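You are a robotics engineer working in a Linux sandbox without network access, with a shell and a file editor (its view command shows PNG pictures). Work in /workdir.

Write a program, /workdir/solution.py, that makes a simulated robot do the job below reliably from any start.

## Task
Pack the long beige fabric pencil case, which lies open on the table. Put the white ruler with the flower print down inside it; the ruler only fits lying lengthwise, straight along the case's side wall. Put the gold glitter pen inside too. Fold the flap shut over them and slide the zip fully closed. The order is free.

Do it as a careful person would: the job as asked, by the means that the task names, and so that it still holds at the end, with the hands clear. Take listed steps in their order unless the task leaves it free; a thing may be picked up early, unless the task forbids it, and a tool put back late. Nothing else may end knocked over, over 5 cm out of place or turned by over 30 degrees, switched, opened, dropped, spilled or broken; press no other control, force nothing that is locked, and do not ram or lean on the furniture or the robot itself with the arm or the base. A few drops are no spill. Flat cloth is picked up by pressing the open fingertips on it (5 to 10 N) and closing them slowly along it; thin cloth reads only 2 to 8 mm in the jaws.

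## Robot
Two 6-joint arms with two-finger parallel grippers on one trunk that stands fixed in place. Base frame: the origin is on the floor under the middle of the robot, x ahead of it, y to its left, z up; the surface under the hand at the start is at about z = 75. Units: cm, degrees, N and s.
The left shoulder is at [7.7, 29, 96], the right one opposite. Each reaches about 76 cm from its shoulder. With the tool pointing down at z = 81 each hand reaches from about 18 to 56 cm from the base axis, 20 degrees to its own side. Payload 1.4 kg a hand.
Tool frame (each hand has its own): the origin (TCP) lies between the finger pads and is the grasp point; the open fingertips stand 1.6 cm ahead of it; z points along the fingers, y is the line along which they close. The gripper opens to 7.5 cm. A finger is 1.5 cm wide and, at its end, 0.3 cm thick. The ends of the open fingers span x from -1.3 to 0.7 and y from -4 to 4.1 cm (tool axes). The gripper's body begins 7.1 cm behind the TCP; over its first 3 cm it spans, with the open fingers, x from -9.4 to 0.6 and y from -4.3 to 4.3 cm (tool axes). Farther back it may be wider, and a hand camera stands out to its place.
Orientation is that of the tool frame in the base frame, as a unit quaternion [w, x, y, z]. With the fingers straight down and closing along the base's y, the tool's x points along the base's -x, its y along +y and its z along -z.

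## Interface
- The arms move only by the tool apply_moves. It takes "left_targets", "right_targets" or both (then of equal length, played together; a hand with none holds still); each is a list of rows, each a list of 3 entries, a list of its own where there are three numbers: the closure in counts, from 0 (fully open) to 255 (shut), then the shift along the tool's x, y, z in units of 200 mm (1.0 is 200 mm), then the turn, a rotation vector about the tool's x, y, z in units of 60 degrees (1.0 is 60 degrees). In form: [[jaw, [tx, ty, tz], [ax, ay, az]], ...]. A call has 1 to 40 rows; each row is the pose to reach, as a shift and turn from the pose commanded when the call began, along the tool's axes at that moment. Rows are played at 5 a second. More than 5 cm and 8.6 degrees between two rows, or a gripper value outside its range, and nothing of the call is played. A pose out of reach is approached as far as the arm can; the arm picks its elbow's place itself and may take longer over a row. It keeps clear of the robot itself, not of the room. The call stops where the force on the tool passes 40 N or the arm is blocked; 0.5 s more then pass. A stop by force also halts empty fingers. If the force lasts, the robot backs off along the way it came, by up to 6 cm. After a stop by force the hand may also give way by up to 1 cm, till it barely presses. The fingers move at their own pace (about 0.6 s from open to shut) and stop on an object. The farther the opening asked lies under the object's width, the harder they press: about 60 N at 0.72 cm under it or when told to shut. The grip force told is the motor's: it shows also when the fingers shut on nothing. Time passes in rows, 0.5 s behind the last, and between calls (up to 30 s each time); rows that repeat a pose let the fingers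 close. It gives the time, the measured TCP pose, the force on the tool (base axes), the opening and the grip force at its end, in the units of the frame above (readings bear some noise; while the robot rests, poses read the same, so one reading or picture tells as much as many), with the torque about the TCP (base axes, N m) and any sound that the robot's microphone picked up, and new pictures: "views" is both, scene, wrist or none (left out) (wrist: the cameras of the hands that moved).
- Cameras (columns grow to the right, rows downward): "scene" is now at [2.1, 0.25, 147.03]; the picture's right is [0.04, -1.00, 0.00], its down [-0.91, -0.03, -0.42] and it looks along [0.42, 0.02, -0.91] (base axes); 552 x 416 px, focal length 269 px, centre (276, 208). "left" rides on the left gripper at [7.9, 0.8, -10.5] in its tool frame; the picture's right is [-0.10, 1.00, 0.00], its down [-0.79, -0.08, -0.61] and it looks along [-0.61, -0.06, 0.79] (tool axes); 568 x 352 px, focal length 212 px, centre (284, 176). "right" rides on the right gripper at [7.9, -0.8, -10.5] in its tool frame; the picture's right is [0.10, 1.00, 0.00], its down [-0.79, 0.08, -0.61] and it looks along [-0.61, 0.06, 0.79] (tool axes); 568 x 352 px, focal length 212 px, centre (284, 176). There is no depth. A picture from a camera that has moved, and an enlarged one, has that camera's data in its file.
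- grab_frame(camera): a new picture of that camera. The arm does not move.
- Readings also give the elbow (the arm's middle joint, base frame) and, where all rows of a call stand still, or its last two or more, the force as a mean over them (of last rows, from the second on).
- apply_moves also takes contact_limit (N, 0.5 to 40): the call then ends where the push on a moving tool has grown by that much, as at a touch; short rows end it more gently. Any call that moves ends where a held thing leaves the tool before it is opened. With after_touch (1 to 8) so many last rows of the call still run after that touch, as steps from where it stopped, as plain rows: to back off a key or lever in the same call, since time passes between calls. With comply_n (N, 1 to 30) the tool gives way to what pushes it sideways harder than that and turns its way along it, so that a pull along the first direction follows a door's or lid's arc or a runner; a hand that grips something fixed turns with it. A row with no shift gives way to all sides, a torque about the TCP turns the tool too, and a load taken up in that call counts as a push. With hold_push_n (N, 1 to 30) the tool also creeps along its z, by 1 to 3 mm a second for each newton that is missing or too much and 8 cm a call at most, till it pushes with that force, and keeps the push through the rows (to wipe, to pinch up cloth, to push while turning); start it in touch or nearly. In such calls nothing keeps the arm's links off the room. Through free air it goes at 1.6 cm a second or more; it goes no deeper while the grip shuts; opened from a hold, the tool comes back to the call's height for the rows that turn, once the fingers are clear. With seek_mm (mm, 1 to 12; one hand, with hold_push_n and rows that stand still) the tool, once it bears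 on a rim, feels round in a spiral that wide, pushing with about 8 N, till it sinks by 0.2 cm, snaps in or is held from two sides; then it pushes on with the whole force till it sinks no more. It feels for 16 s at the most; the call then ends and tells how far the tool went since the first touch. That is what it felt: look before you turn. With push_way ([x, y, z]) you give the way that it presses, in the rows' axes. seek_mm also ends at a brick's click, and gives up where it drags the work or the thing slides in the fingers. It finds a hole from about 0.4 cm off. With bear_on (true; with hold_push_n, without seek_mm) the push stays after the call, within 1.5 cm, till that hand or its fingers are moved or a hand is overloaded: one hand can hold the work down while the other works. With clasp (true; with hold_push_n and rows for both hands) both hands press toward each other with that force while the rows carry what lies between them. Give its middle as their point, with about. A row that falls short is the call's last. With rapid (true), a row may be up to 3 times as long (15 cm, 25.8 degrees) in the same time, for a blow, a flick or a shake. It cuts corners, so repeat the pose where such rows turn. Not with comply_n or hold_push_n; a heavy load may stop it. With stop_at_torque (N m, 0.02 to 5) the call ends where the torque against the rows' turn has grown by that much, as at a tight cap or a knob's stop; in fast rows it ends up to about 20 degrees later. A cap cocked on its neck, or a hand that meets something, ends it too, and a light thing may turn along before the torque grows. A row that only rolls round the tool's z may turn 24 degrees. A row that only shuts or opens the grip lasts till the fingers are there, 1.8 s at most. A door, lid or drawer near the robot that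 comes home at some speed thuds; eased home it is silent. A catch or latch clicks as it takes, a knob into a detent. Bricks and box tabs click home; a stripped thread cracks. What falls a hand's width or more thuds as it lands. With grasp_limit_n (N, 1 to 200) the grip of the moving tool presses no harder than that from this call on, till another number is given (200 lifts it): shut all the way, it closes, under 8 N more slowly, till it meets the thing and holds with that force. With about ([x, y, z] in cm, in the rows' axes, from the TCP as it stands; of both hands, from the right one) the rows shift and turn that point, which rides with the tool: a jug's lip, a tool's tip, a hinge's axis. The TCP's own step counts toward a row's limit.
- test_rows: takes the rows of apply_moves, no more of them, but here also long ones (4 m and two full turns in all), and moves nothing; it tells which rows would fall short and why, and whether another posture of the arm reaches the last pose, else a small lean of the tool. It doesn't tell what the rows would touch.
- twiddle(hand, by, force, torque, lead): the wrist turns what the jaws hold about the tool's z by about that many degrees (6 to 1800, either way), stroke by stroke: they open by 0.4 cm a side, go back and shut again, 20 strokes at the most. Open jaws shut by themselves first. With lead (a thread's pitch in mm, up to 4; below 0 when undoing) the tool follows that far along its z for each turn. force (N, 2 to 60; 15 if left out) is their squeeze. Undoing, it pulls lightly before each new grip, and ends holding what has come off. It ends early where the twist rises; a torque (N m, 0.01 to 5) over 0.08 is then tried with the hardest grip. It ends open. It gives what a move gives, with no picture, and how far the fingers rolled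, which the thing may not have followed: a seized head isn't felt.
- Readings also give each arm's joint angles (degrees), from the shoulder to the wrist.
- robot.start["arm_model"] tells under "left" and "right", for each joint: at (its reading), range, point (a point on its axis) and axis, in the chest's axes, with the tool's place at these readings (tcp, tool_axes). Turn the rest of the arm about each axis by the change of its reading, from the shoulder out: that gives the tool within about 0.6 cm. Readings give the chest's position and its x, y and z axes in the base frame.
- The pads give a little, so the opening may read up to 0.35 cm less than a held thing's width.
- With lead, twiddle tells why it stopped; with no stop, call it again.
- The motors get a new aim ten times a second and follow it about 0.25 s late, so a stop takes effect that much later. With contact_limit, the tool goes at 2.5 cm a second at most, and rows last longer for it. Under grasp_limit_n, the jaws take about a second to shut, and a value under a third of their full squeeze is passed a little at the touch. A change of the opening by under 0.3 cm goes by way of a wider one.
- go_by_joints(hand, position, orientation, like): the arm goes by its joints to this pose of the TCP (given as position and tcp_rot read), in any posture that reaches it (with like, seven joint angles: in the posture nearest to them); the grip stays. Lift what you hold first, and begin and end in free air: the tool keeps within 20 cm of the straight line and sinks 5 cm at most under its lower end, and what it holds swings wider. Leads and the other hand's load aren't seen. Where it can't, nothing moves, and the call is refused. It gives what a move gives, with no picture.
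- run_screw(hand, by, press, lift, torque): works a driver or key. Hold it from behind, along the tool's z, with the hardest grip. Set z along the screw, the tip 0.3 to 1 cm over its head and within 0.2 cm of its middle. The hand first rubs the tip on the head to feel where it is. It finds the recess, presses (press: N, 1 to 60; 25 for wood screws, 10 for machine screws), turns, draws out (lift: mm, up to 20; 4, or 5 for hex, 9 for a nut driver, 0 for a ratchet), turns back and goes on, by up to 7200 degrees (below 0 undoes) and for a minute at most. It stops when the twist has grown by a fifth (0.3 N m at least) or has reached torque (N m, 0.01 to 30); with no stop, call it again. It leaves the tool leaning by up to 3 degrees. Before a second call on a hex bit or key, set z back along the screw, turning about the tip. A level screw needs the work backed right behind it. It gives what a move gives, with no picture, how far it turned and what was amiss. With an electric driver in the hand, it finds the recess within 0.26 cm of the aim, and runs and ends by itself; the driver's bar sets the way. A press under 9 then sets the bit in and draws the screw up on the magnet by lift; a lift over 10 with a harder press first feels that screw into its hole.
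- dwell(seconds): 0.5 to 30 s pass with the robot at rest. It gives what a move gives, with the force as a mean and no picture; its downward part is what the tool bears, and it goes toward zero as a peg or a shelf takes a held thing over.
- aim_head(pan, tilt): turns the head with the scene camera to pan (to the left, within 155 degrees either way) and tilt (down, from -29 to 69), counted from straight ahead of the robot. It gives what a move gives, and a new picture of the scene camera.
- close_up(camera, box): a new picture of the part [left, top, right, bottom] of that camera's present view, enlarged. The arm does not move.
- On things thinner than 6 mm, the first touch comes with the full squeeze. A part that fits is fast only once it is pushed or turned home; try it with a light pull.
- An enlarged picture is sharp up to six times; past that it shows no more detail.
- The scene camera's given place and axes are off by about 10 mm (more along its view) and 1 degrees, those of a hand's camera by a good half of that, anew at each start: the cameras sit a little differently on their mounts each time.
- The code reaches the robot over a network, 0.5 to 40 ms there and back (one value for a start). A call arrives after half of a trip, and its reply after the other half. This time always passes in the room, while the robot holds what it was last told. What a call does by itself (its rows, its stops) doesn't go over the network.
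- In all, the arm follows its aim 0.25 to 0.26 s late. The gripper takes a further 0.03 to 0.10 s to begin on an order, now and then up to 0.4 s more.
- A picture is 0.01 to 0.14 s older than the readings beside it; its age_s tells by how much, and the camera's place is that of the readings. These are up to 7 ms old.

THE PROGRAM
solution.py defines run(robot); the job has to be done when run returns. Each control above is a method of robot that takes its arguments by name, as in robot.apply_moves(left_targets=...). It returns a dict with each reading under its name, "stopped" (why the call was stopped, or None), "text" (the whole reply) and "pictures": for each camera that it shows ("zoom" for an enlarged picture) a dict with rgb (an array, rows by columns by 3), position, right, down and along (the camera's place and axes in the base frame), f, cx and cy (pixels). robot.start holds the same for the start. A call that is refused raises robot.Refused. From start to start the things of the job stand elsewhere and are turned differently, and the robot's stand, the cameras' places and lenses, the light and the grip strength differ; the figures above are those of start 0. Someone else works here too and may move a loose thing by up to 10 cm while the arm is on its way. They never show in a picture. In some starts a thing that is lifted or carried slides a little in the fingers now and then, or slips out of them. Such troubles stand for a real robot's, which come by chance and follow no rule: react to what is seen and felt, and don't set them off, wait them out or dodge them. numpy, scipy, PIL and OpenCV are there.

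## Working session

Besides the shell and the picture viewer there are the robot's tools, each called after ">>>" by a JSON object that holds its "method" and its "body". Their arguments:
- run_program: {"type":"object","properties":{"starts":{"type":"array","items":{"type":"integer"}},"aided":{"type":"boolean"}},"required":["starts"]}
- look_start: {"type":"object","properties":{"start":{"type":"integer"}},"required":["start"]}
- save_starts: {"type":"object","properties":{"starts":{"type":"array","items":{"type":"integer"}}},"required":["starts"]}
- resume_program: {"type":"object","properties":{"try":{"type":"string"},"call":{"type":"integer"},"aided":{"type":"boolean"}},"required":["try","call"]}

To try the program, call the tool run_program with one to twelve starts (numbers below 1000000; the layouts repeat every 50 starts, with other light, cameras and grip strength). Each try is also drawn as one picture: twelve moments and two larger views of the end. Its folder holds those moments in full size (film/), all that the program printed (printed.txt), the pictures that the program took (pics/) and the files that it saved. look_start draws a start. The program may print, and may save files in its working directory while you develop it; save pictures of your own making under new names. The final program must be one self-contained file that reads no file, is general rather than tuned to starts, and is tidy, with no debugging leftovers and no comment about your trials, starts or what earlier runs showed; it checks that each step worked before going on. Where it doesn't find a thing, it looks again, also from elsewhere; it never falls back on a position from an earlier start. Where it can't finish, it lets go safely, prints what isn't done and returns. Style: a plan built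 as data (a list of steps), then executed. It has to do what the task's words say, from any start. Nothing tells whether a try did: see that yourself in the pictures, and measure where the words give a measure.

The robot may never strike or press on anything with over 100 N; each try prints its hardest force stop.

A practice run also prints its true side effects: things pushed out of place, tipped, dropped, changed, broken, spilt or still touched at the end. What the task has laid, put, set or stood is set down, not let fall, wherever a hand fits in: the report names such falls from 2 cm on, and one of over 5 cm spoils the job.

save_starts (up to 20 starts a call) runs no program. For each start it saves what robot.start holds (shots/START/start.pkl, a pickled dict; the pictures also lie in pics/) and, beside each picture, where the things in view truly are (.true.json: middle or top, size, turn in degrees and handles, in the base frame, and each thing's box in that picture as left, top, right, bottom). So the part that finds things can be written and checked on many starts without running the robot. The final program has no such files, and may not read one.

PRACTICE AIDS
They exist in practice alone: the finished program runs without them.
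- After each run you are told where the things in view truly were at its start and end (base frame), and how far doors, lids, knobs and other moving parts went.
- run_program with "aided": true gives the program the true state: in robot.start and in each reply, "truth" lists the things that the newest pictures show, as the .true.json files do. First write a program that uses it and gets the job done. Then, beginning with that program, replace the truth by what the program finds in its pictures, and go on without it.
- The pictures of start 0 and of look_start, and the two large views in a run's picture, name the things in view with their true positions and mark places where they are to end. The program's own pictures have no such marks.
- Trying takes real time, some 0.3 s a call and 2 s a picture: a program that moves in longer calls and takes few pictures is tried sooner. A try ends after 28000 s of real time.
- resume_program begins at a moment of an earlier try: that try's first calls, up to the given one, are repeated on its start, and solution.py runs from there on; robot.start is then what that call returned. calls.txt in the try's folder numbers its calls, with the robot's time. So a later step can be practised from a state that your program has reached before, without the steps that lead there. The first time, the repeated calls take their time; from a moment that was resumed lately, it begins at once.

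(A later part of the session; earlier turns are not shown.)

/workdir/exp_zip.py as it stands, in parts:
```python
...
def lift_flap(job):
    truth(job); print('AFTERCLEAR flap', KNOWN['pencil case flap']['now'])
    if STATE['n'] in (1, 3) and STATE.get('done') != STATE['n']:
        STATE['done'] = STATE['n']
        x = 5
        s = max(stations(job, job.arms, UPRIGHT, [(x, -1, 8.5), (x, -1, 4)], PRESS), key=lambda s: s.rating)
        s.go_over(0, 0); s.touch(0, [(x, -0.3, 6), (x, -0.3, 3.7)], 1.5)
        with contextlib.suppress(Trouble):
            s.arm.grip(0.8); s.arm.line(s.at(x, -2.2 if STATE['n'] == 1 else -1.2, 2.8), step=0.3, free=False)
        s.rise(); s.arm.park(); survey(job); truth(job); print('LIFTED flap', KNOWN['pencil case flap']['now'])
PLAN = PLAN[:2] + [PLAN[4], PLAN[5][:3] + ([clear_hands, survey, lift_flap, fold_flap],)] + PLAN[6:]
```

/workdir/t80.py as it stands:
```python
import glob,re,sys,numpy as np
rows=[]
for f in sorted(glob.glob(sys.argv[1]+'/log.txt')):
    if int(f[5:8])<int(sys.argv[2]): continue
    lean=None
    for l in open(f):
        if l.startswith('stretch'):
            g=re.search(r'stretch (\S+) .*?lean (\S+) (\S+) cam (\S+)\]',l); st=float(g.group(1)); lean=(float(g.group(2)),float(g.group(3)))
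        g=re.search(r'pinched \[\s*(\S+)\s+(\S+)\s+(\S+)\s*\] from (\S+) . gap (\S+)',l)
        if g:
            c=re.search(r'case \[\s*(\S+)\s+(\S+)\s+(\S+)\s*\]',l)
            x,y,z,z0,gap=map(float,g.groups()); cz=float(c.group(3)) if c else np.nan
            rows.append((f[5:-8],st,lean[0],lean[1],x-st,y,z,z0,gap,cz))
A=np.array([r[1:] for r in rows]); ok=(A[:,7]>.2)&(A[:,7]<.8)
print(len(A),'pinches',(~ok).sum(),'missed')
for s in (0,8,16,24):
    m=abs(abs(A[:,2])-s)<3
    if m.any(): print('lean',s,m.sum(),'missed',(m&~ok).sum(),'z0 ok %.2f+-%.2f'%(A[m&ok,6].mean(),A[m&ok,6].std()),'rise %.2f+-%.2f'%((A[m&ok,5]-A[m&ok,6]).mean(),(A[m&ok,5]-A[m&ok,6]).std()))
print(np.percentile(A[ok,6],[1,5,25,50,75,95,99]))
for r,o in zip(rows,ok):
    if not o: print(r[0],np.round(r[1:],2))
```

>>> {"method": "run_program", "body": {"starts": [1416,1420,1421,541,1436,1424], "aided": true}}

```text
start 1416: the program ran to its end; ended at 600 s after 465 calls; force stops 0; side effects: none; picture: runs/064_start1416/film.png
truly, at the start (base frame, cm): floral ruler middle [28.5, 24.1, 75.1], turned -58.0 degrees; pencil case top [36.2, 6.5, 75.3], turned -32.0 degrees; glitter pen middle [42.1, -9.3, 75.6], turned -173.0 degrees; pencil case flap middle [34.5, 3.8, 78.9], turned to 110.0 degrees (shut 0.0, open 110.0); pencil case zip middle [29.8, 10.5, 79.5], slid to 16.0 (shut 0.0, open 16.0); pencil case middle [36.2, 6.5, 77.0], turned -32.0 degrees; key ring middle [45.4, 0.3, 76.9], turned to -0.2 degrees (shut -5.0, open 110.0); zebra bookmark middle [58.3, -17.2, 76.5], turned -90.0 degrees; bird bookmark middle [60.2, -11.6, 76.5], turned -90.0 degrees; tape dispenser middle [66.0, 11.5, 78.6], turned -4.0 degrees; wrapped notebook middle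 [62.4, -15.1, 75.8], turned -90.0 degrees; rubber stamp middle [55.0, 44.0, 78.9], turned -90.0 degrees
truly, at the end (base frame, cm): floral ruler middle [28.5, 24.1, 75.1], turned -58.0 degrees; pencil case top [35.9, 5.7, 75.3], turned -33.0 degrees; glitter pen middle [42.1, -9.3, 75.6], turned -173.0 degrees; pencil case flap middle [35.2, 4.7, 78.7], turned to -0.0 degrees (shut 0.0, open 110.0); pencil case zip middle [42.9, 1.2, 79.5], slid to 0.0 (shut 0.0, open 16.0); clear sticky note pack middle [56.7, -58.0, 75.2], turned -90.0 degrees; bear sticky note pack middle [57.6, -38.0, 75.2], turned -90.0 degrees; cat index tab pack middle [59.6, -45.7, 75.2], turned -89.0 degrees
truly, parts that move: pencil case flap turns from 0 (shut) to 110 (open) degrees: 110 at the start, -0 to 110 on the way, -0 at the end; pencil case zip slides from 0 (shut) to 160 (open) mm: 160 at the start, -0 to 160 on the way, 0 at the end; key ring turns from -5 (shut) to 110 (open) degrees: -0.2 at the start, -5 to -0.2 on the way, -5 at the end; stapler arm turns from 0 (shut) to 9 (open) degrees: -0 at the start, -0 to -0 on the way, -0 at the end; pen button slides from 0 (shut) to 4 (open) mm: -0 at the start, -0 to -0 on the way, -0 at the end; letter scale tare button slides from 0 (shut) to 2 (open) mm: -0 at the start, -0 to -0 on the way, -0 at the end
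[142] close_zip: on purpose
[264] close_zip: the right arm stopped short: out of reach
[360] close_zip: on purpose
[480] close_zip: on purpose

start 1420: the program ran to its end; ended at 533 s after 452 calls; force stops 0; side effects: none; picture: runs/064_start1420/film.png
truly, at the start (base frame, cm): floral ruler middle [48.3, 28.2, 75.1], turned 105.0 degrees; pencil case top [47.6, 15.6, 75.3], turned 125.0 degrees; glitter pen middle [42.3, -17.8, 75.6], turned -12.0 degrees; pencil case flap middle [50.2, 17.4, 78.9], turned to 110.0 degrees (shut 0.0, open 110.0); key ring middle [41.5, 24.8, 76.9], turned to -0.2 degrees (shut -5.0, open 110.0); pen button middle [35.1, -16.2, 75.5], slid to -0.0 (shut 0.0, open 0.4); pencil case middle [47.6, 15.6, 77.0], turned 125.0 degrees; rubber stamp middle [60.0, 49.0, 78.9], turned -90.0 degrees; zebra bookmark middle [63.3, -12.2, 76.5], turned -90.0 degrees; bird bookmark middle [65.2, -6.6, 76.5], turned -90.0 degrees
truly, at the end (base frame, cm): floral ruler middle [48.3, 28.2, 75.1], turned 105.0 degrees; pencil case top [47.5, 15.9, 75.3], turned 128.0 degrees; pencil case flap middle [48.5, 16.7, 78.7], turned to -0.0 degrees (shut 0.0, open 110.0); pencil case zip middle [42.3, 22.6, 79.5], slid to 0.0 (shut 0.0, open 16.0); key ring middle [41.1, 24.8, 76.7], turned to -5.0 degrees (shut -5.0, open 110.0); rubber stamp middle [60.0, 49.0, 78.9], turned -90.0 degrees; stapler arm middle [60.5, 63.8, 79.1], turned to -0.0 degrees (shut 0.0, open 9.0)
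truly, parts that move: pencil case flap turns from 0 (shut) to 110 (open) degrees: 110 at the start, -0 to 110 on the way, -0 at the end; key ring turns from -5 (shut) to 110 (open) degrees: -0.2 at the start, -5 to -0.2 on the way, -5 at the end; pen button slides from 0 (shut) to 4 (open) mm: -0 at the start, -0 to -0 on the way, -0 at the end; pencil case zip slides from 0 (shut) to 160 (open) mm: 160 at the start, -0 to 160 on the way, 0 at the end; stapler arm turns from 0 (shut) to 9 (open) degrees: -0 at the start, -0 to -0 on the way, -0 at the end; letter scale tare button slides from 0 (shut) to 2 (open) mm: -0 at the start, -0 to -0 on the way, -0 at the end
[142] close_zip: on purpose
[264] close_zip: on purpose
[409] close_zip: on purpose

start 1421: the program ran to its end; ended at 505 s after 390 calls; force stops 0; side effects: none; picture: runs/064_start1421/film.png
truly, at the start (base frame, cm): floral ruler middle [35.8, 31.1, 75.1], turned 6.0 degrees; pencil case top [44.0, 5.8, 75.3], turned -52.0 degrees; glitter pen middle [33.9, -0.4, 75.6], turned -96.0 degrees; pencil case flap middle [41.5, 3.8, 78.9], turned to 110.0 degrees (shut 0.0, open 110.0); pencil case zip middle [39.3, 11.8, 79.5], slid to 16.0 (shut 0.0, open 16.0); pencil case middle [44.0, 5.8, 77.0], turned -52.0 degrees; key ring middle [50.6, -3.1, 76.9], turned to -0.2 degrees (shut -5.0, open 110.0); zebra bookmark middle [63.3, -12.1, 76.5], turned -90.0 degrees; bird bookmark middle [65.2, -6.5, 76.5], turned -90.0 degrees
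truly, at the end (base frame, cm): floral ruler middle [35.8, 31.1, 75.1], turned 6.0 degrees; pencil case top [42.4, 4.3, 75.3], turned -55.0 degrees; glitter pen middle [33.9, -0.4, 75.6], turned -96.0 degrees; pencil case flap middle [41.4, 3.6, 78.7], turned to -0.0 degrees (shut 0.0, open 110.0); pencil case zip middle [47.2, -2.6, 79.5], slid to 0.0 (shut 0.0, open 16.0)
truly, parts that move: pencil case flap turns from 0 (shut) to 110 (open) degrees: 110 at the start, -0 to 110 on the way, -0 at the end; pencil case zip slides from 0 (shut) to 160 (open) mm: 160 at the start, -0 to 160 on the way, 0 at the end; key ring turns from -5 (shut) to 110 (open) degrees: -0.2 at the start, -5 to -0.2 on the way, -5 at the end; pen button slides from 0 (shut) to 4 (open) mm: -0 at the start, -0 to -0 on the way, -0 at the end
[146] close_zip: on purpose
[256] close_zip: on purpose
[375] close_zip: on purpose

start 541: the program ran to its end; ended at 549 s after 453 calls; force stops 4, the hardest at 40 N; side effects: none; picture: runs/064_start541/film.png
truly, at the start (base frame, cm): floral ruler middle [37.5, 15.3, 75.1], turned -34.0 degrees; pencil case top [55.0, 5.0, 75.3], turned -90.0 degrees; glitter pen middle [45.6, -11.4, 75.6], turned 25.0 degrees; pencil case flap middle [51.8, 5.0, 78.9], turned to 110.0 degrees (shut 0.0, open 110.0); key ring middle [54.6, -6.1, 76.9], turned to -0.2 degrees (shut -5.0, open 110.0); pencil case middle [55.0, 5.0, 77.0], turned -90.0 degrees; zebra bookmark middle [68.3, -12.1, 76.5], turned -90.0 degrees; bird bookmark middle [70.2, -6.5, 76.5], turned -90.0 degrees; wrapped craft mat middle [68.1, -23.9, 75.1], turned -91.0 degrees
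truly, at the end (base frame, cm): pencil case top [54.3, 4.6, 75.3], turned -90.0 degrees; glitter pen middle [45.6, -11.4, 75.6], turned 25.0 degrees; pencil case flap middle [53.1, 4.5, 78.7], turned to -0.0 degrees (shut 0.0, open 110.0); pencil case zip middle [54.4, -3.9, 79.5], slid to 0.0 (shut 0.0, open 16.0)
truly, parts that move: pencil case flap turns from 0 (shut) to 110 (open) degrees: 110 at the start, -0 to 110 on the way, -0 at the end; key ring turns from -5 (shut) to 110 (open) degrees: -0.2 at the start, -5 to -0.2 on the way, -5 at the end; pencil case zip slides from 0 (shut) to 160 (open) mm: 160 at the start, -0 to 160 on the way, 0 at the end; pen button slides from 0 (shut) to 4 (open) mm: -0 at the start, -0 to -0 on the way, -0 at the end
[136] close_zip: on purpose
[157] close_zip: the case is not where it was
[238] close_zip: on purpose
[350] close_zip: on purpose
[426] close_zip: the right arm stopped short: stopped in row 1 (right hand): the force on the tool passed its limit a

start 1436: the program ran to its end; ended at 492 s after 387 calls; force stops 0; side effects: none; picture: runs/064_start1436/film.png
truly, at the start (base frame, cm): floral ruler middle [41.9, 24.0, 75.1], turned -31.0 degrees; pencil case top [51.7, 3.9, 75.3], turned 177.0 degrees; glitter pen middle [44.9, -9.1, 75.6], turned 109.0 degrees; pencil case flap middle [51.9, 7.1, 78.9], turned to 110.0 degrees (shut 0.0, open 110.0); key ring middle [40.6, 4.9, 76.9], turned to -0.2 degrees (shut -5.0, open 110.0); pencil case middle [51.7, 3.9, 77.0], turned 177.0 degrees; zebra bookmark middle [68.3, -17.2, 76.5], turned -90.0 degrees
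truly, at the end (base frame, cm): pencil case top [50.6, 4.7, 75.3], turned 174.0 degrees; glitter pen middle [44.9, -9.1, 75.6], turned 109.0 degrees; pencil case flap middle [50.7, 5.9, 78.7], turned to -0.0 degrees (shut 0.0, open 110.0); pencil case zip middle [42.2, 5.5, 79.5], slid to 0.0 (shut 0.0, open 16.0)
truly, parts that move: pencil case flap turns from 0 (shut) to 110 (open) degrees: 110 at the start, -0 to 110 on the way, -0 at the end; key ring turns from -5 (shut) to 110 (open) degrees: -0.2 at the start, -5 to -0.2 on the way, -5 at the end; pencil case zip slides from 0 (shut) to 160 (open) mm: 160 at the start, -0 to 160 on the way, 0 at the end; pen button slides from 0 (shut) to 4 (open) mm: -0 at the start, -0 to -0 on the way, -0 at the end
[145] close_zip: on purpose
[264] close_zip: on purpose
[374] close_zip: on purpose

start 1424: the program ran to its end; ended at 561 s after 436 calls; force stops 0; side effects: none; picture: runs/064_start1424/film.png
truly, at the start (base frame, cm): floral ruler middle [48.0, 17.8, 75.1], turned -173.0 degrees; pencil case top [48.0, -5.2, 75.3], turned -159.0 degrees; glitter pen middle [42.1, -28.3, 75.6], turned 102.0 degrees; pencil case flap middle [46.9, -2.2, 78.9], turned to 110.0 degrees (shut 0.0, open 110.0); key ring middle [37.5, -8.8, 76.9], turned to -0.2 degrees (shut -5.0, open 110.0); pencil case middle [48.0, -5.2, 77.0], turned -159.0 degrees; zebra bookmark middle [63.3, -22.2, 76.5], turned -90.0 degrees; rubber stamp middle [60.0, 39.0, 78.9], turned -90.0 degrees; bird bookmark middle [65.2, -16.6, 76.5], turned -90.0 degrees; stapler arm middle [60.5, 53.8, 79.1], turned to -0.0 degrees (shut 0.0, open 9.0); wrapped craft mat middle [63.1, -33.9, 75.1], turned -91.0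 degrees; stapler middle [60.5, 54.0, 76.6], turned -84.0 degrees; wrapped notebook middle [67.4, -20.1, 75.8], turned -90.0 degrees; pencil middle [69.2, -28.4, 75.4], turned -180.0 degrees; bear sticky note pack middle [62.6, -43.0, 75.2], turned -90.0 degrees; glue tape roller middle [69.8, -33.3, 75.7], turned -90.0 degrees
truly, at the end (base frame, cm): floral ruler middle [48.0, 17.8, 75.1], turned -173.0 degrees; pencil case top [46.0, -5.3, 75.3], turned -156.0 degrees; glitter pen middle [42.1, -28.3, 75.6], turned 102.0 degrees; pencil case flap middle [45.5, -4.2, 78.7], turned to -0.0 degrees (shut 0.0, open 110.0); pencil case zip middle [38.4, -8.8, 79.5], slid to 0.0 (shut 0.0, open 16.0); rubber stamp middle [60.0, 39.0, 78.9], turned -90.0 degrees
truly, parts that move: pencil case flap turns from 0 (shut) to 110 (open) degrees: 110 at the start, -0 to 110 on the way, -0 at the end; key ring turns from -5 (shut) to 110 (open) degrees: -0.2 at the start, -5 to -0.2 on the way, -5 at the end; stapler arm turns from 0 (shut) to 9 (open) degrees: -0 at the start, -0 to -0 on the way, -0 at the end; pencil case zip slides from 0 (shut) to 160 (open) mm: 160 at the start, -0 to 160 on the way, 0 at the end; pen button slides from 0 (shut) to 4 (open) mm: -0 at the start, -0 to -0 on the way, -0 at the end
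[141] close_zip: on purpose
[249] close_zip: on purpose
[371] close_zip: on purpose
```

```bash
cd /workdir && for r in runs/064*; do echo $r $(grep -oE '(AFTERCLEAR|LIFTED) flap \S+|^flap .*' $r/log.txt | sed 's/AFTERCLEAR flap/C/;s/LIFTED flap/L/;s/True/T/g;s/False/F/g' | tr '\n' ';'); done; python t80.py 'runs/064*' 39; echo; grep -E '^[0-9]|^stopped' runs/064_start541/sends.txt | grep -B5 -A7 -m1 'force on the tool' | cut -c1-200; grep -B12 -m1 'force on the tool' runs/064_start541/log.txt | cut -c1-190; grep -B6 -m1 'not where it was' runs/064_start541/log.txt | cut -c1-190; grep -B4 -m1 'out of reach' runs/064_start1416/log.txt | cut -c1-300; grep -E '^26[0-5]' runs/064_start1416/sends.txt | cut -c1-200
```

```text
runs/064_start1416 flap T T T;C -0.0;L -0.0;flap T T T;C 4.7;flap T T T;C -0.0;L -0.0;flap T T T;C -0.0;flap T T T;
runs/064_start1420 flap T T T;C -0.0;L -0.0;flap T T T;C -0.0;L 2.1;flap T T T;C 0.1;flap T T T;
runs/064_start1421 flap T T T;C -0.0;L 6.2;flap T T T;C -0.0;L -0.0;flap T T T;C -0.0;flap T T T;
runs/064_start1424 flap T T T;C 0.5;L -0.0;flap T T T;C 0.4;L -0.0;flap T T T;C -0.0;flap T T T;
runs/064_start1436 flap T T T;C -0.0;L -0.0;flap T T T;C -0.0;L -0.0;flap T T T;C -0.0;flap T T T;
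runs/064_start541 flap T T T;C -0.0;C -0.0;flap T T T;C -0.0;L -0.0;flap T T T;C -0.0;flap T T T;C -0.0;flap T T T;
25 pinches 0 missed
lean 0 16 missed 0 z0 ok 3.84+-0.16 rise 0.09+-0.02
lean 8 2 missed 0 z0 ok 3.75+-0.10 rise -0.01+-0.01
lean 16 7 missed 0 z0 ok 4.12+-0.15 rise -0.05+-0.05
[3.5796 3.616  3.7    3.91   4.04   4.188  4.3268]

146.2 r n8 cmd [ 16.9  47.3  76.7  30.9  23.1 -68.9] lag [-0.3 -0.8  0.1  0.5  0.4  0.4] off [0.7 0.5] z 84.68 F [8.4, 2.7, -1.6] J [17.2, 48.3, 0.0, 76.5, 30.6, 67.3, 69.1]
146.9 r n1 cmd [ 16.9  47.3  75.9  30.9  23.1 -68.9] lag [-0.2 -0.7 -0.3 -0.   0.4  0.3] off [0.9 1.2] z 84.92 F [-2.1, -0.5, -2.3] J [17.1, 48.2, 0.0, 76.1, 31.1, 67.3, 69.1]
150.7 r n16 cmd [-50.6   3.  106.1  67.   -1.1   8.6] lag [ 0.5  0.6 -1.1  0.7 -0.5 -0.5] off [0.3 0.6] z 95.56 F [-1.9, 4.4, -1.7] J [-51.0, 2.3, 0.0, 107.2, 66.3, 90.6, -9.1]
157.0 r n19 cmd [32.  76.3 14.4 64.2 34.  55.2] lag [ 0.2  2.8 -4.6  3.4  0.3  0.6] off [0.9 1.6] z 86.65 F [-4.3, -3.5, 0.9] J [31.8, 73.5, 0.0, 18.9, 60.7, 56.4, -54.6]
159.3 l n1 cmd [ 54.    4.  106.   71.    1.8  -9.1] lag [ 0.2  0.6 -0.7  0.2  0.2 -0.4] off [0.3 0.3] z 95.67 F [1.0, -0.3, 0.0] J [-53.7, 3.3, 0.0, 106.7, 70.8, 91.7, -8.6]
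stopped in row 1 (right hand): the force on the tool passed its limit at 40 N (the readings are from after the stop); the commanded pose is now the measured one
160.4 r n2 cmd [31.6 76.6 14.  64.3 33.6 55.2] lag [  0.5   8.7 -17.5  11.3  -2.4  -1.1] off [0.7 3.8] z 86.31 F [2.5, 0.1, -2.1] J [31.1, 67.9, 0.0, 31.5, 53.1, 54.1, -56.3]
stopped in row 2 (right hand): the force on the tool passed its limit at 40 N (the readings are from after the stop); the commanded pose is now the measured one
164.8 r n19 cmd [-50.6   3.  106.   67.2  -1.1   8.1] lag [ 0.4  1.9  1.4 -1.9 -0.1 -0.7] off [1.5 1.4] z 97.21 F [-1.7, 2.4, -1.3] J [-51.0, 1.0, 0.0, 104.7, 69.1, 91.0, -8.8]
170.8 l n18 cmd [-28.   56.8  50.5  57.2 -12.3 -61. ] lag [-0.1  0.8 -0.1 -0.3 -0.4 -0.6] off [0.6 0.9] z 85.36 F [-5.0, 1.4, -0.6] J [27.9, 56.1, 0.0, 50.4, 57.6, 78.2, -60.4]
172.0 l n2 cmd [-28.   59.1  54.5  51.5 -12.7 -62.4] lag [-0.1  0.8  0.4 -0.5 -0.2 -0.6] off [1. 1.] z 82.02 F [1.7, -0.2, 1.1] J [27.9, 58.1, 0.0, 54.3, 51.8, 77.6, -61.7]
173.5 l n5 cmd [-28.   61.9  58.5  44.8 -12.5 -62.5] lag [-0.2  0.8  0.3 -0.4 -0.1  0.1] off [0.9 0.8] z 77.92 F [-0.5, -0.4, 1.7] J [27.9, 61.0, 0.0, 58.3, 45.0, 77.7, -62.4]
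174.5 l n1 cmd [-27.9  62.4  56.5  45.8 -12.5 -61.7] lag [-0.2  0.7 -0.6  0.2 -0.2  0.3] off [0.5 0.5] z 77.81 F [-0.7, -0.1, -0.2] J [27.7, 61.8, 0.0, 56.9, 45.7, 77.7, -62.1]
      holder [8.08 0.19 3.33] F [-1.1 -1.  14.3] drawer F [-0.4  0.4  3.9]
Trying to close the zip: on purpose
    ruler at [37.5 15.3 75.1] in case [-10.7  -16.92   0.1 ] z[0.  0.2] yaw -35 tilt 0
    pen at [ 45.6 -11.4  75.6] in case [16.14 -9.28  0.6 ] z[0.  1.2] yaw -66 tilt 0
survey case [1.71]
survey ruler [1.84]
survey pen [1.62 1.61 1.56]
AFTERCLEAR flap -0.0
  sight case r q 0.44 change [-2.3   0.09  0.02] [ 0.02  0.04 -0.96] err [ 1.45  0.01 -0.01]
Trying to close the zip: the case is not where it was
    ruler at [37.5 15.3 75.1] in case [-10.7  -16.82   0.1 ] z[0.  0.2] yaw -35 tilt 0
    pen at [ 45.6 -11.4  75.6] in case [16.14 -9.18  0.6 ] z[0.  1.2] yaw -66 tilt 0
   >> stopped in row 1 (right hand): the force on the tool passed its limit at 40 N (the readings are from after the stop); the commanded pose is now the measured one []
    pen at [ 45.6 -11.4  75.6] in case [16.14 -9.28  0.6 ] z[0.  1.2] yaw -66 tilt 0
survey case [1.71]
survey ruler [1.84]
survey pen [1.62 1.61 1.56]
AFTERCLEAR flap -0.0
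  sight case r q 0.44 change [-2.3   0.09  0.02] [ 0.02  0.04 -0.96] err [ 1.45  0.01 -0.01]
Trying to close the zip: the case is not where it was
   expected [-7.35 -4.78]
stretch -6.2 0.5 hold 7.6 room 2.2 right 11 [lean 0 -8 cam -0] holder 10 [lean -17 43 cam -175]
  sight case l q 1.00 change [ 0.08 -0.31  0.14] [-0.06  0.07 -1.08] err [-0.23  0.85 -0.02]
  [257s] held [7.24 0.04 3.44] F [2.6, -1.5, 14.0] l gap 0.00 miss [0. 0. 0.] | case [-0.22  0.85 -0.02] 2 t0 flap 3.4 zip 14.98
   >> None ['right hand out of reach, approached as far as the arm can: row 34 (row 34: the arm would meet the other arm; short by 0.7 cm and 2.0 degrees)']
264.1 r n38 cmd [59.6 38.9 81.3 50.   0.8 87.5] lag [  3.1  10.6 -13.3   1.9   1.4  20. ] off [ 7.  23.1] z 87.05 F [-5.0, -7.6, -0.8] J [56.5, 28.3, 0.0, 94.6, 48.1, 90.7, -67.5]
```

```bash
cd /workdir && grep -E '^(41[4-9]|42[0-9]|43[0-6])\.|^stopped' runs/064_start541/sends.txt | tail -n +3 | cut -c1-175; grep -B8 -m1 'stopped short' runs/064_start541/log.txt | cut -c1-190; grep calibration runs/064_start541/log.txt runs/061_start1416/log.txt | cut -c1-140;  grep -E ' (38[0-9]|45[0-9])\.[0-9]' runs/061_start1416/calls.txt | tr '\n' ';'
```

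```text
418.7 r n21 cmd [  23.9   60.6   50.    58.2   18.2 -113.5] lag [-0.1  1.5  0.6 -0.6  0.9  0.2] off [1.6 1.7] z 86.30 F [-12.2, -5.7, -0.4] J [24.0, 59.1, 0.0, 49.4, 58.7, 72.
422.1 r n3 cmd [  23.9   60.6   50.    58.2   18.2 -113.5] lag [-0.1  0.9  1.3 -1.6  0.6  0.1] off [1.3 0.8] z 86.03 F [-6.4, -2.5, -0.4] J [24.0, 59.6, 0.0, 48.9, 59.7, 72.5,
423.0 r n2 cmd [  21.9   73.6   30.2   66.3   18.7 -110.3] lag [-0.5  1.3  1.1 -0.5  0.8  0.7] off [1.8 1.9] z 83.93 F [-11.5, -4.3, 0.8] J [22.4, 71.9, 0.0, 29.8, 66.3, 72.1,
423.7 r n1 cmd [  21.8   72.3   31.5   66.5   18.7 -110.1] lag [-0.5  3.8 -1.   2.9  0.6  0.9] off [3.7 5.4] z 86.14 F [-12.0, -4.9, 1.8] J [22.3, 68.4, 0.0, 32.7, 63.5, 71.9,
424.4 r n1 cmd [  21.8   73.9   30.2   67.    18.2 -110. ] lag [-0.5  4.  -1.6  2.7 -0.   1.2] off [3.6 4.8] z 85.09 F [-10.0, -3.0, 2.8] J [22.3, 70.2, 0.0, 31.3, 64.6, 71.7,
425.5 r n1 cmd [  21.7   74.4   29.7   67.5   18.  -109.7] lag [-0.5  2.2 -3.7  1.8 -0.8  1.2] off [0.8 1.1] z 81.88 F [6.2, 2.5, -1.8] J [22.2, 72.2, 0.0, 33.5, 65.6, 71.3, 1
stopped in row 1 (right hand): the force on the tool passed its limit at 40 N (the readings are from after the stop); the commanded pose is now the measured one
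428.5 l n7 cmd [-19.2  49.5  61.3  55.6   5.8  47.2] lag [-0.2 -1.  -1.2  0.4 -0.1  0.4] off [1.5 1.9] z 84.39 F [-1.0, 0.8, -2.4] J [19.0, 50.5, 0.0, 62.3, 55.4, 95.9, 46.8]
429.2 l n1 cmd [-19.2  49.5  60.7  55.6   5.7  47.2] lag [-0.2 -0.9 -0.6  0.  -0.2  0.5] off [1.2 1.6] z 85.06 F [8.9, -2.5, 0.0] J [19.0, 50.5, 0.0, 61.0, 55.8, 95.8, 46.8]
432.7 l n15 cmd [ 54.    3.8 105.8  71.1   1.4  -8.7] lag [ 0.5  0.6 -0.  -0.4 -1.3 -0.7] off [0.3 1.3] z 96.06 F [-0.7, -2.0, -0.8] J [-53.5, 3.2, 0.0, 105.9, 71.3, 92.7, -8.
434.0 r n3 cmd [  22.2   72.3   33.3   65.7   18.7 -110.9] lag [ 0.   0.2  0.9 -0.1  0.1 -0. ] off [0.7 0.9] z 82.50 F [3.4, 2.2, -1.9] J [22.2, 72.0, 0.0, 32.7, 65.6, 71.4, 1
435.9 r n7 cmd [  20.2   71.9   22.9   76.7   18.8 -108.7] lag [ -0.6   2.9 -10.7   9.9   0.2   0.5] off [2.2 1.9] z 84.77 F [-4.1, -1.4, -2.4] J [20.7, 68.8, 0.0, 33.9, 66.6,
stopped in row 7 (right hand): the force on the tool passed its limit at 40 N (the readings are from after the stop); the commanded pose is now the measured one
436.6 r n1 cmd [  20.7   69.    33.6   66.7   18.6 -109.2] lag [-0.   0.4 -0.8  0.9  0.1  0.1] off [0.1 0.4] z 84.76 F [14.2, 4.3, -0.8] J [20.7, 68.7, 0.0, 34.4, 65.9, 71.5, 
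  sight case l q 0.96 change [-0.38 -0.06  0.12] [ 0.1   0.19 -0.18] err [-0.75 -0.09 -0.04]
  slider 6.20 true 6.10 sign 0.112 8.195
   expected [3.49 6.  ]
stretch 6.2 9.0 hold -7.6 room 3.9 right -5 [lean 20 -0 cam 180] holder 19 [lean 0 -14 cam -59]
  sight case l q 0.97 change [ 0.06 -0.2  -0.07] [-0.02  0.07  0.06] err [-0.81  0.11  0.04]
  [414s] held [-7.46 -0.39  3.63] F [-0.4, 0.2, 15.7] l gap 0.01 miss [0. 0. 0.] | case [-0.8   0.11  0.04] 1 t0 flap -0.0 zip 2.45
  sight case r q 1.00 change [0.1  2.36 0.76] [-0.24  0.26  1.05] err [-0.95 -2.24 -0.74]
   >> stopped in row 1 (right hand): the force on the tool passed its limit at 40 N (the readings are from after the stop); the commanded pose is now the measured one []
Trying to close the zip: the right arm stopped short: stopped in row 1 (right hand): the force on the tool passed its limit at 40 N (the readings are from after the stop); the commanded pose
runs/064_start541/log.txt:calibration [-0.2  0.2  0.  -1.  -1.4  0.4 -1.9  2.  -1.5  3.3 -1.1 -1.1  1.  -2.3 -1.1] q [0.99 0.93 0.94 0.92 0.
runs/064_start541/log.txt:calibration [-0.3  0.2 -0.1 -0.9 -1.7  0.1 -3.1  1.2 -0.1  3.1  0.9  0.1  1.2 -2.3 -1.5] q [0.99 0.93 0.94 0.95 0.
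runs/061_start1416/log.txt:calibration [-1.4 -0.2  1.1 -2.9 -0.2 -0.8 -1.2  0.5  1.   0.6 -0.5  1.4  1.9 -0.3 -1.4] q [0.98 0.99 0.97 0.99 1
runs/061_start1416/log.txt:calibration [-1.4 -0.3  1.3 -3.1 -0.2 -0.9 -1.1  0.6  0.8  0.9 -0.7  1.   1.9 -0.4 -1.6] q [0.98 1.   0.98 1.   0
274 380.4 s aim_head;275 380.5 s close_up;276 384.9 s apply_moves;277 384.9 s grab_frame;278 385.1 s test_rows;279 385.1 s close_up;280 385.2 s test_rows;328 453.8 s apply_moves;329 453.8 s grab_frame;330 454.0 s test_rows;331 454.0 s close_up;332 454.0 s test_rows;
```

```bash
cd /workdir && ls && ls src && wc -l src/* && cat build.py && diff -r src src_059 | head -300
```

```text
__pycache__
ba.pkl
ba.py
ba2.pkl
ba2.py
build.py
dat.py
ed.py
ev.py
ev2.py
ex1.py
ex10.py
ex11.py
ex12.py
ex13.py
ex14.py
ex15.py
ex16.py
ex2.py
ex3.py
ex4.py
ex5.py
ex6.py
ex7.py
ex8.py
ex9.py
exp48.py
exp_collect.py
exp_drop.py
exp_once.py
exp_path.py
exp_pinch.py
exp_zip.py
fin.py
fin2.py
final_038.py
final_046.py
final_051.py
fingers.pkl
fr.py
inside.py
lay.py
laytab.py
lg.py
lgd.py
lib0.py
m.png
m2.png
mkexp.sh
mkpath.sh
mont.py
ov.py
pics
plot.py
reach.py
reach2.py
runs
shots
shp.py
sl.py
solution.py
src
src_036
src_045
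src_051
src_056
src_059
src_v1
src_v2
start0
t1.py
t10.py
t11.py
t12.py
t13.py
t14.py
t15.py
t16.py
t17.py
t18.py
t19.py
t2.py
t20.py
t21.py
t22.py
t23.py
t24.py
t25.py
t26.py
t27.py
t3.py
t4.py
t40.py
t41.py
t42.py
t43.pkl
t43.py
t44.py
t45.py
t46.py
t47.py
t48.py
t48_after.txt
t48_before.txt
t5.py
t6.py
t60.pkl
t60.py
t61.py
t62.py
t63.py
t64.py
t65.py
t7.py
t70.py
t71.py
t72.py
t73.py
t74.py
t75.py
t76.py
t77.py
t78.py
t79.py
t8.py
t80.py
t81.py
t82.py
t83.py
t9.py
tab.py
views.pkl
a_base.py
b_vision.py
c_arm.py
d_find.py
e_carry.py
f_pack.py
g_close.py
h_run.py
z_dev.py
  113 src/a_base.py
  284 src/b_vision.py
  202 src/c_arm.py
  349 src/d_find.py
  219 src/e_carry.py
   90 src/f_pack.py
  271 src/g_close.py
   60 src/h_run.py
   90 src/z_dev.py
 1678 total
import sys,re,glob
final='final' in sys.argv
parts=sorted(glob.glob('/workdir/src/[a-y]_*.py'))+([] if final else ['/workdir/src/z_dev.py'])
out=[]
for p in parts:
    s=open(p).read()
    if not p.endswith('a_base.py'): s='\n'.join(l for l in s.split('\n') if not re.match(r'from ([a-y]_\w+ import \*|scipy)',l))
    if final: s='\n'.join(l for l in s.split('\n') if not l.endswith('# DEV'))
    out.append(s.strip('\n'))
open('/workdir/solution.py','w').write('\n\n\n'.join(out)+'\n')
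diff -r src/c_arm.py src_059/c_arm.py
20c20
<     MOST_GIVE, MOST_TILT = 8.8, 13.5  # a joint, or the tool, that is farther from its command may count as blocked
---
>     MOST_GIVE, MOST_TILT = 8.8, 15.0  # a joint, or the tool, that is farther from its command may count as blocked
diff -r src/d_find.py src_059/d_find.py
67c67
<     for tone, shape in itertools.product((BRIGHT, WARM), SHAPES[name]):
---
>     for tone, shape in itertools.product((BRIGHT, WARM), job.shapes[name]):
diff -r src/g_close.py src_059/g_close.py
5c5
< NIB, PAD = [0.45, 0, TIP], [-0.05, 0, 1.05]  # the fingertips' foremost point and their middle, in the tool's frame
---
> NIB = [0.45, 0, TIP]  # the fingertips' foremost point, in the tool's frame
11,12c11
<            for flip in (0, 180) for pitch in range(-30, 41, 10) for lean in range(-16, 17, 8)]
< PINCHING = [(cost, shift(x=-carry(stance, PAD)[0]) @ stance) for cost, stance in UPRIGHT]
---
>            for flip in (0, 180) for pitch in range(-30, 41, 10) for lean in range(-24, 25, 8)]
78,82d76
< def expected_slider(job):
<     """Places along the case between which the slider should be."""
<     return [ZIP_OPEN] if job.slider is None else carry(inv(job.places['case']), job.slider)[:, 0]
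< 
< 
84,87c78,79
<     """Sweeps the flap up by closing the fingers round the case, then presses it down, clear of the slider."""
<     job.shapes['case'], slider = SHAPES['case'], np.mean(expected_slider(job))
<     x = np.copysign(max(4.5 - abs(slider), 0), -slider)
<     found = stations(job, job.arms, UPRIGHT, [(0, -1, 1.2), (0, -1, 8.5), (x, -1, 4)], PRESS)
---
>     """Sweeps the flap up by closing the fingers round the case, then presses it down."""
>     found = stations(job, job.arms, UPRIGHT, [(0, -1, 1.2), (0, -1, 8.5), (0, -1, 4)], PRESS)
104c96
<     station.touch(0, [(x, -1.7, 6), (x, -1.5, 4.6), (x, -0.8, 3.7)])
---
>     station.touch(0, [(0, -1.7, 6), (0, -1.5, 4.6), (0, -0.8, 3.7)])
157c149
<         expected = expected_slider(job)
---
>         expected = [ZIP_OPEN] if job.slider is None else carry(inv(case), job.slider)[:, 0]
173c165
<         for station in stations(job, [arm], PINCHING, spots, TUG if end > ZIP_SHUT else DRAW):
---
>         for station in stations(job, [arm], UPRIGHT, spots, TUG if end > ZIP_SHUT else DRAW):
208c200,201
<     drawer.touch(2.0, [(start, 0, 5.3), (start, 0, 3.7)], 0.8)
---
>     slant = abs(drawer.stance[2, 1])
>     drawer.touch(2.0, [(start, 0, 5.3), (start, 0, 3.7)], 0.45 + slant)
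209a203
>     arm.settle(shift(z=arm.miss()[2] + 0.13 - slant) @ arm.goal, 0.07)
diff -r src/h_run.py src_059/h_run.py
15c15
<                 if not arm.load and arm.gap > 0.05:
---
>                 if not arm.load:
18c18
<                 arm.line(arm.goal, shift(z=0.3) @ arm.goal, arm.goal @ shift(z=-5), step=1.0, free=False)
---
>                 arm.line(arm.goal @ shift(z=-5), step=1.0, free=False)
26,34c26,34
< # What each step is for, the step, how many tries it gets, and what is done before a new try.
< PLAN = [('find the case, the ruler and the pen', survey, 4, [clear_hands]),
<         ('measure the arms against the case', calibrate, 4, [clear_hands, survey]),
<         ('put the ruler into the case', pack_ruler, 25, [clear_hands, survey]),
<         ('put the pen into the case', pack_pen, 15, [clear_hands, survey]),
<         ('fold the flap shut', fold_flap, 4, [clear_hands, survey]),
<         ('close the zip', close_zip, 16, [clear_hands, survey, fold_flap]),
<         ('leave the case in its place', put_back, 3, [clear_hands, survey]),
<         ('take the hands away', clear_hands, 4, [])]
---
> # What each step is for, the step, and how many tries it gets.
> PLAN = [('find the case, the ruler and the pen', survey, 3),
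>         ('measure the arms against the case', calibrate, 4),
>         ('put the ruler into the case', pack_ruler, 25),
>         ('put the pen into the case', pack_pen, 15),
>         ('fold the flap shut', fold_flap, 4),
>         ('close the zip', close_zip, 16),
>         ('leave the case in its place', put_back, 3),
>         ('take the hands away', clear_hands, 3)]
37,38c37,38
< def attempt(job, task, step, tries, remedies):
<     """Does a step; after a trouble it applies the remedies and tries again."""
---
> def attempt(job, task, step, tries):
>     """Does a step; after a trouble it clears the hands, looks at the desk anew and tries again."""
41,42c41,44
<             for action in (remedies if count else []) + [step]:
<                 action(job)
---
>             if count:
>                 clear_hands(job)
>                 survey(job)
>             step(job)
53,54c55,56
<     for index, entry in enumerate(PLAN):
<         if not attempt(job, *entry):
---
>     for index, (task, step, tries) in enumerate(PLAN):
>         if not attempt(job, task, step, tries):
56c58
<             print('Not done:', '; '.join(task for task, *_ in PLAN[index:-1]))
---
>             print('Not done:', '; '.join(task for task, _, _ in PLAN[index:-1]))
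```

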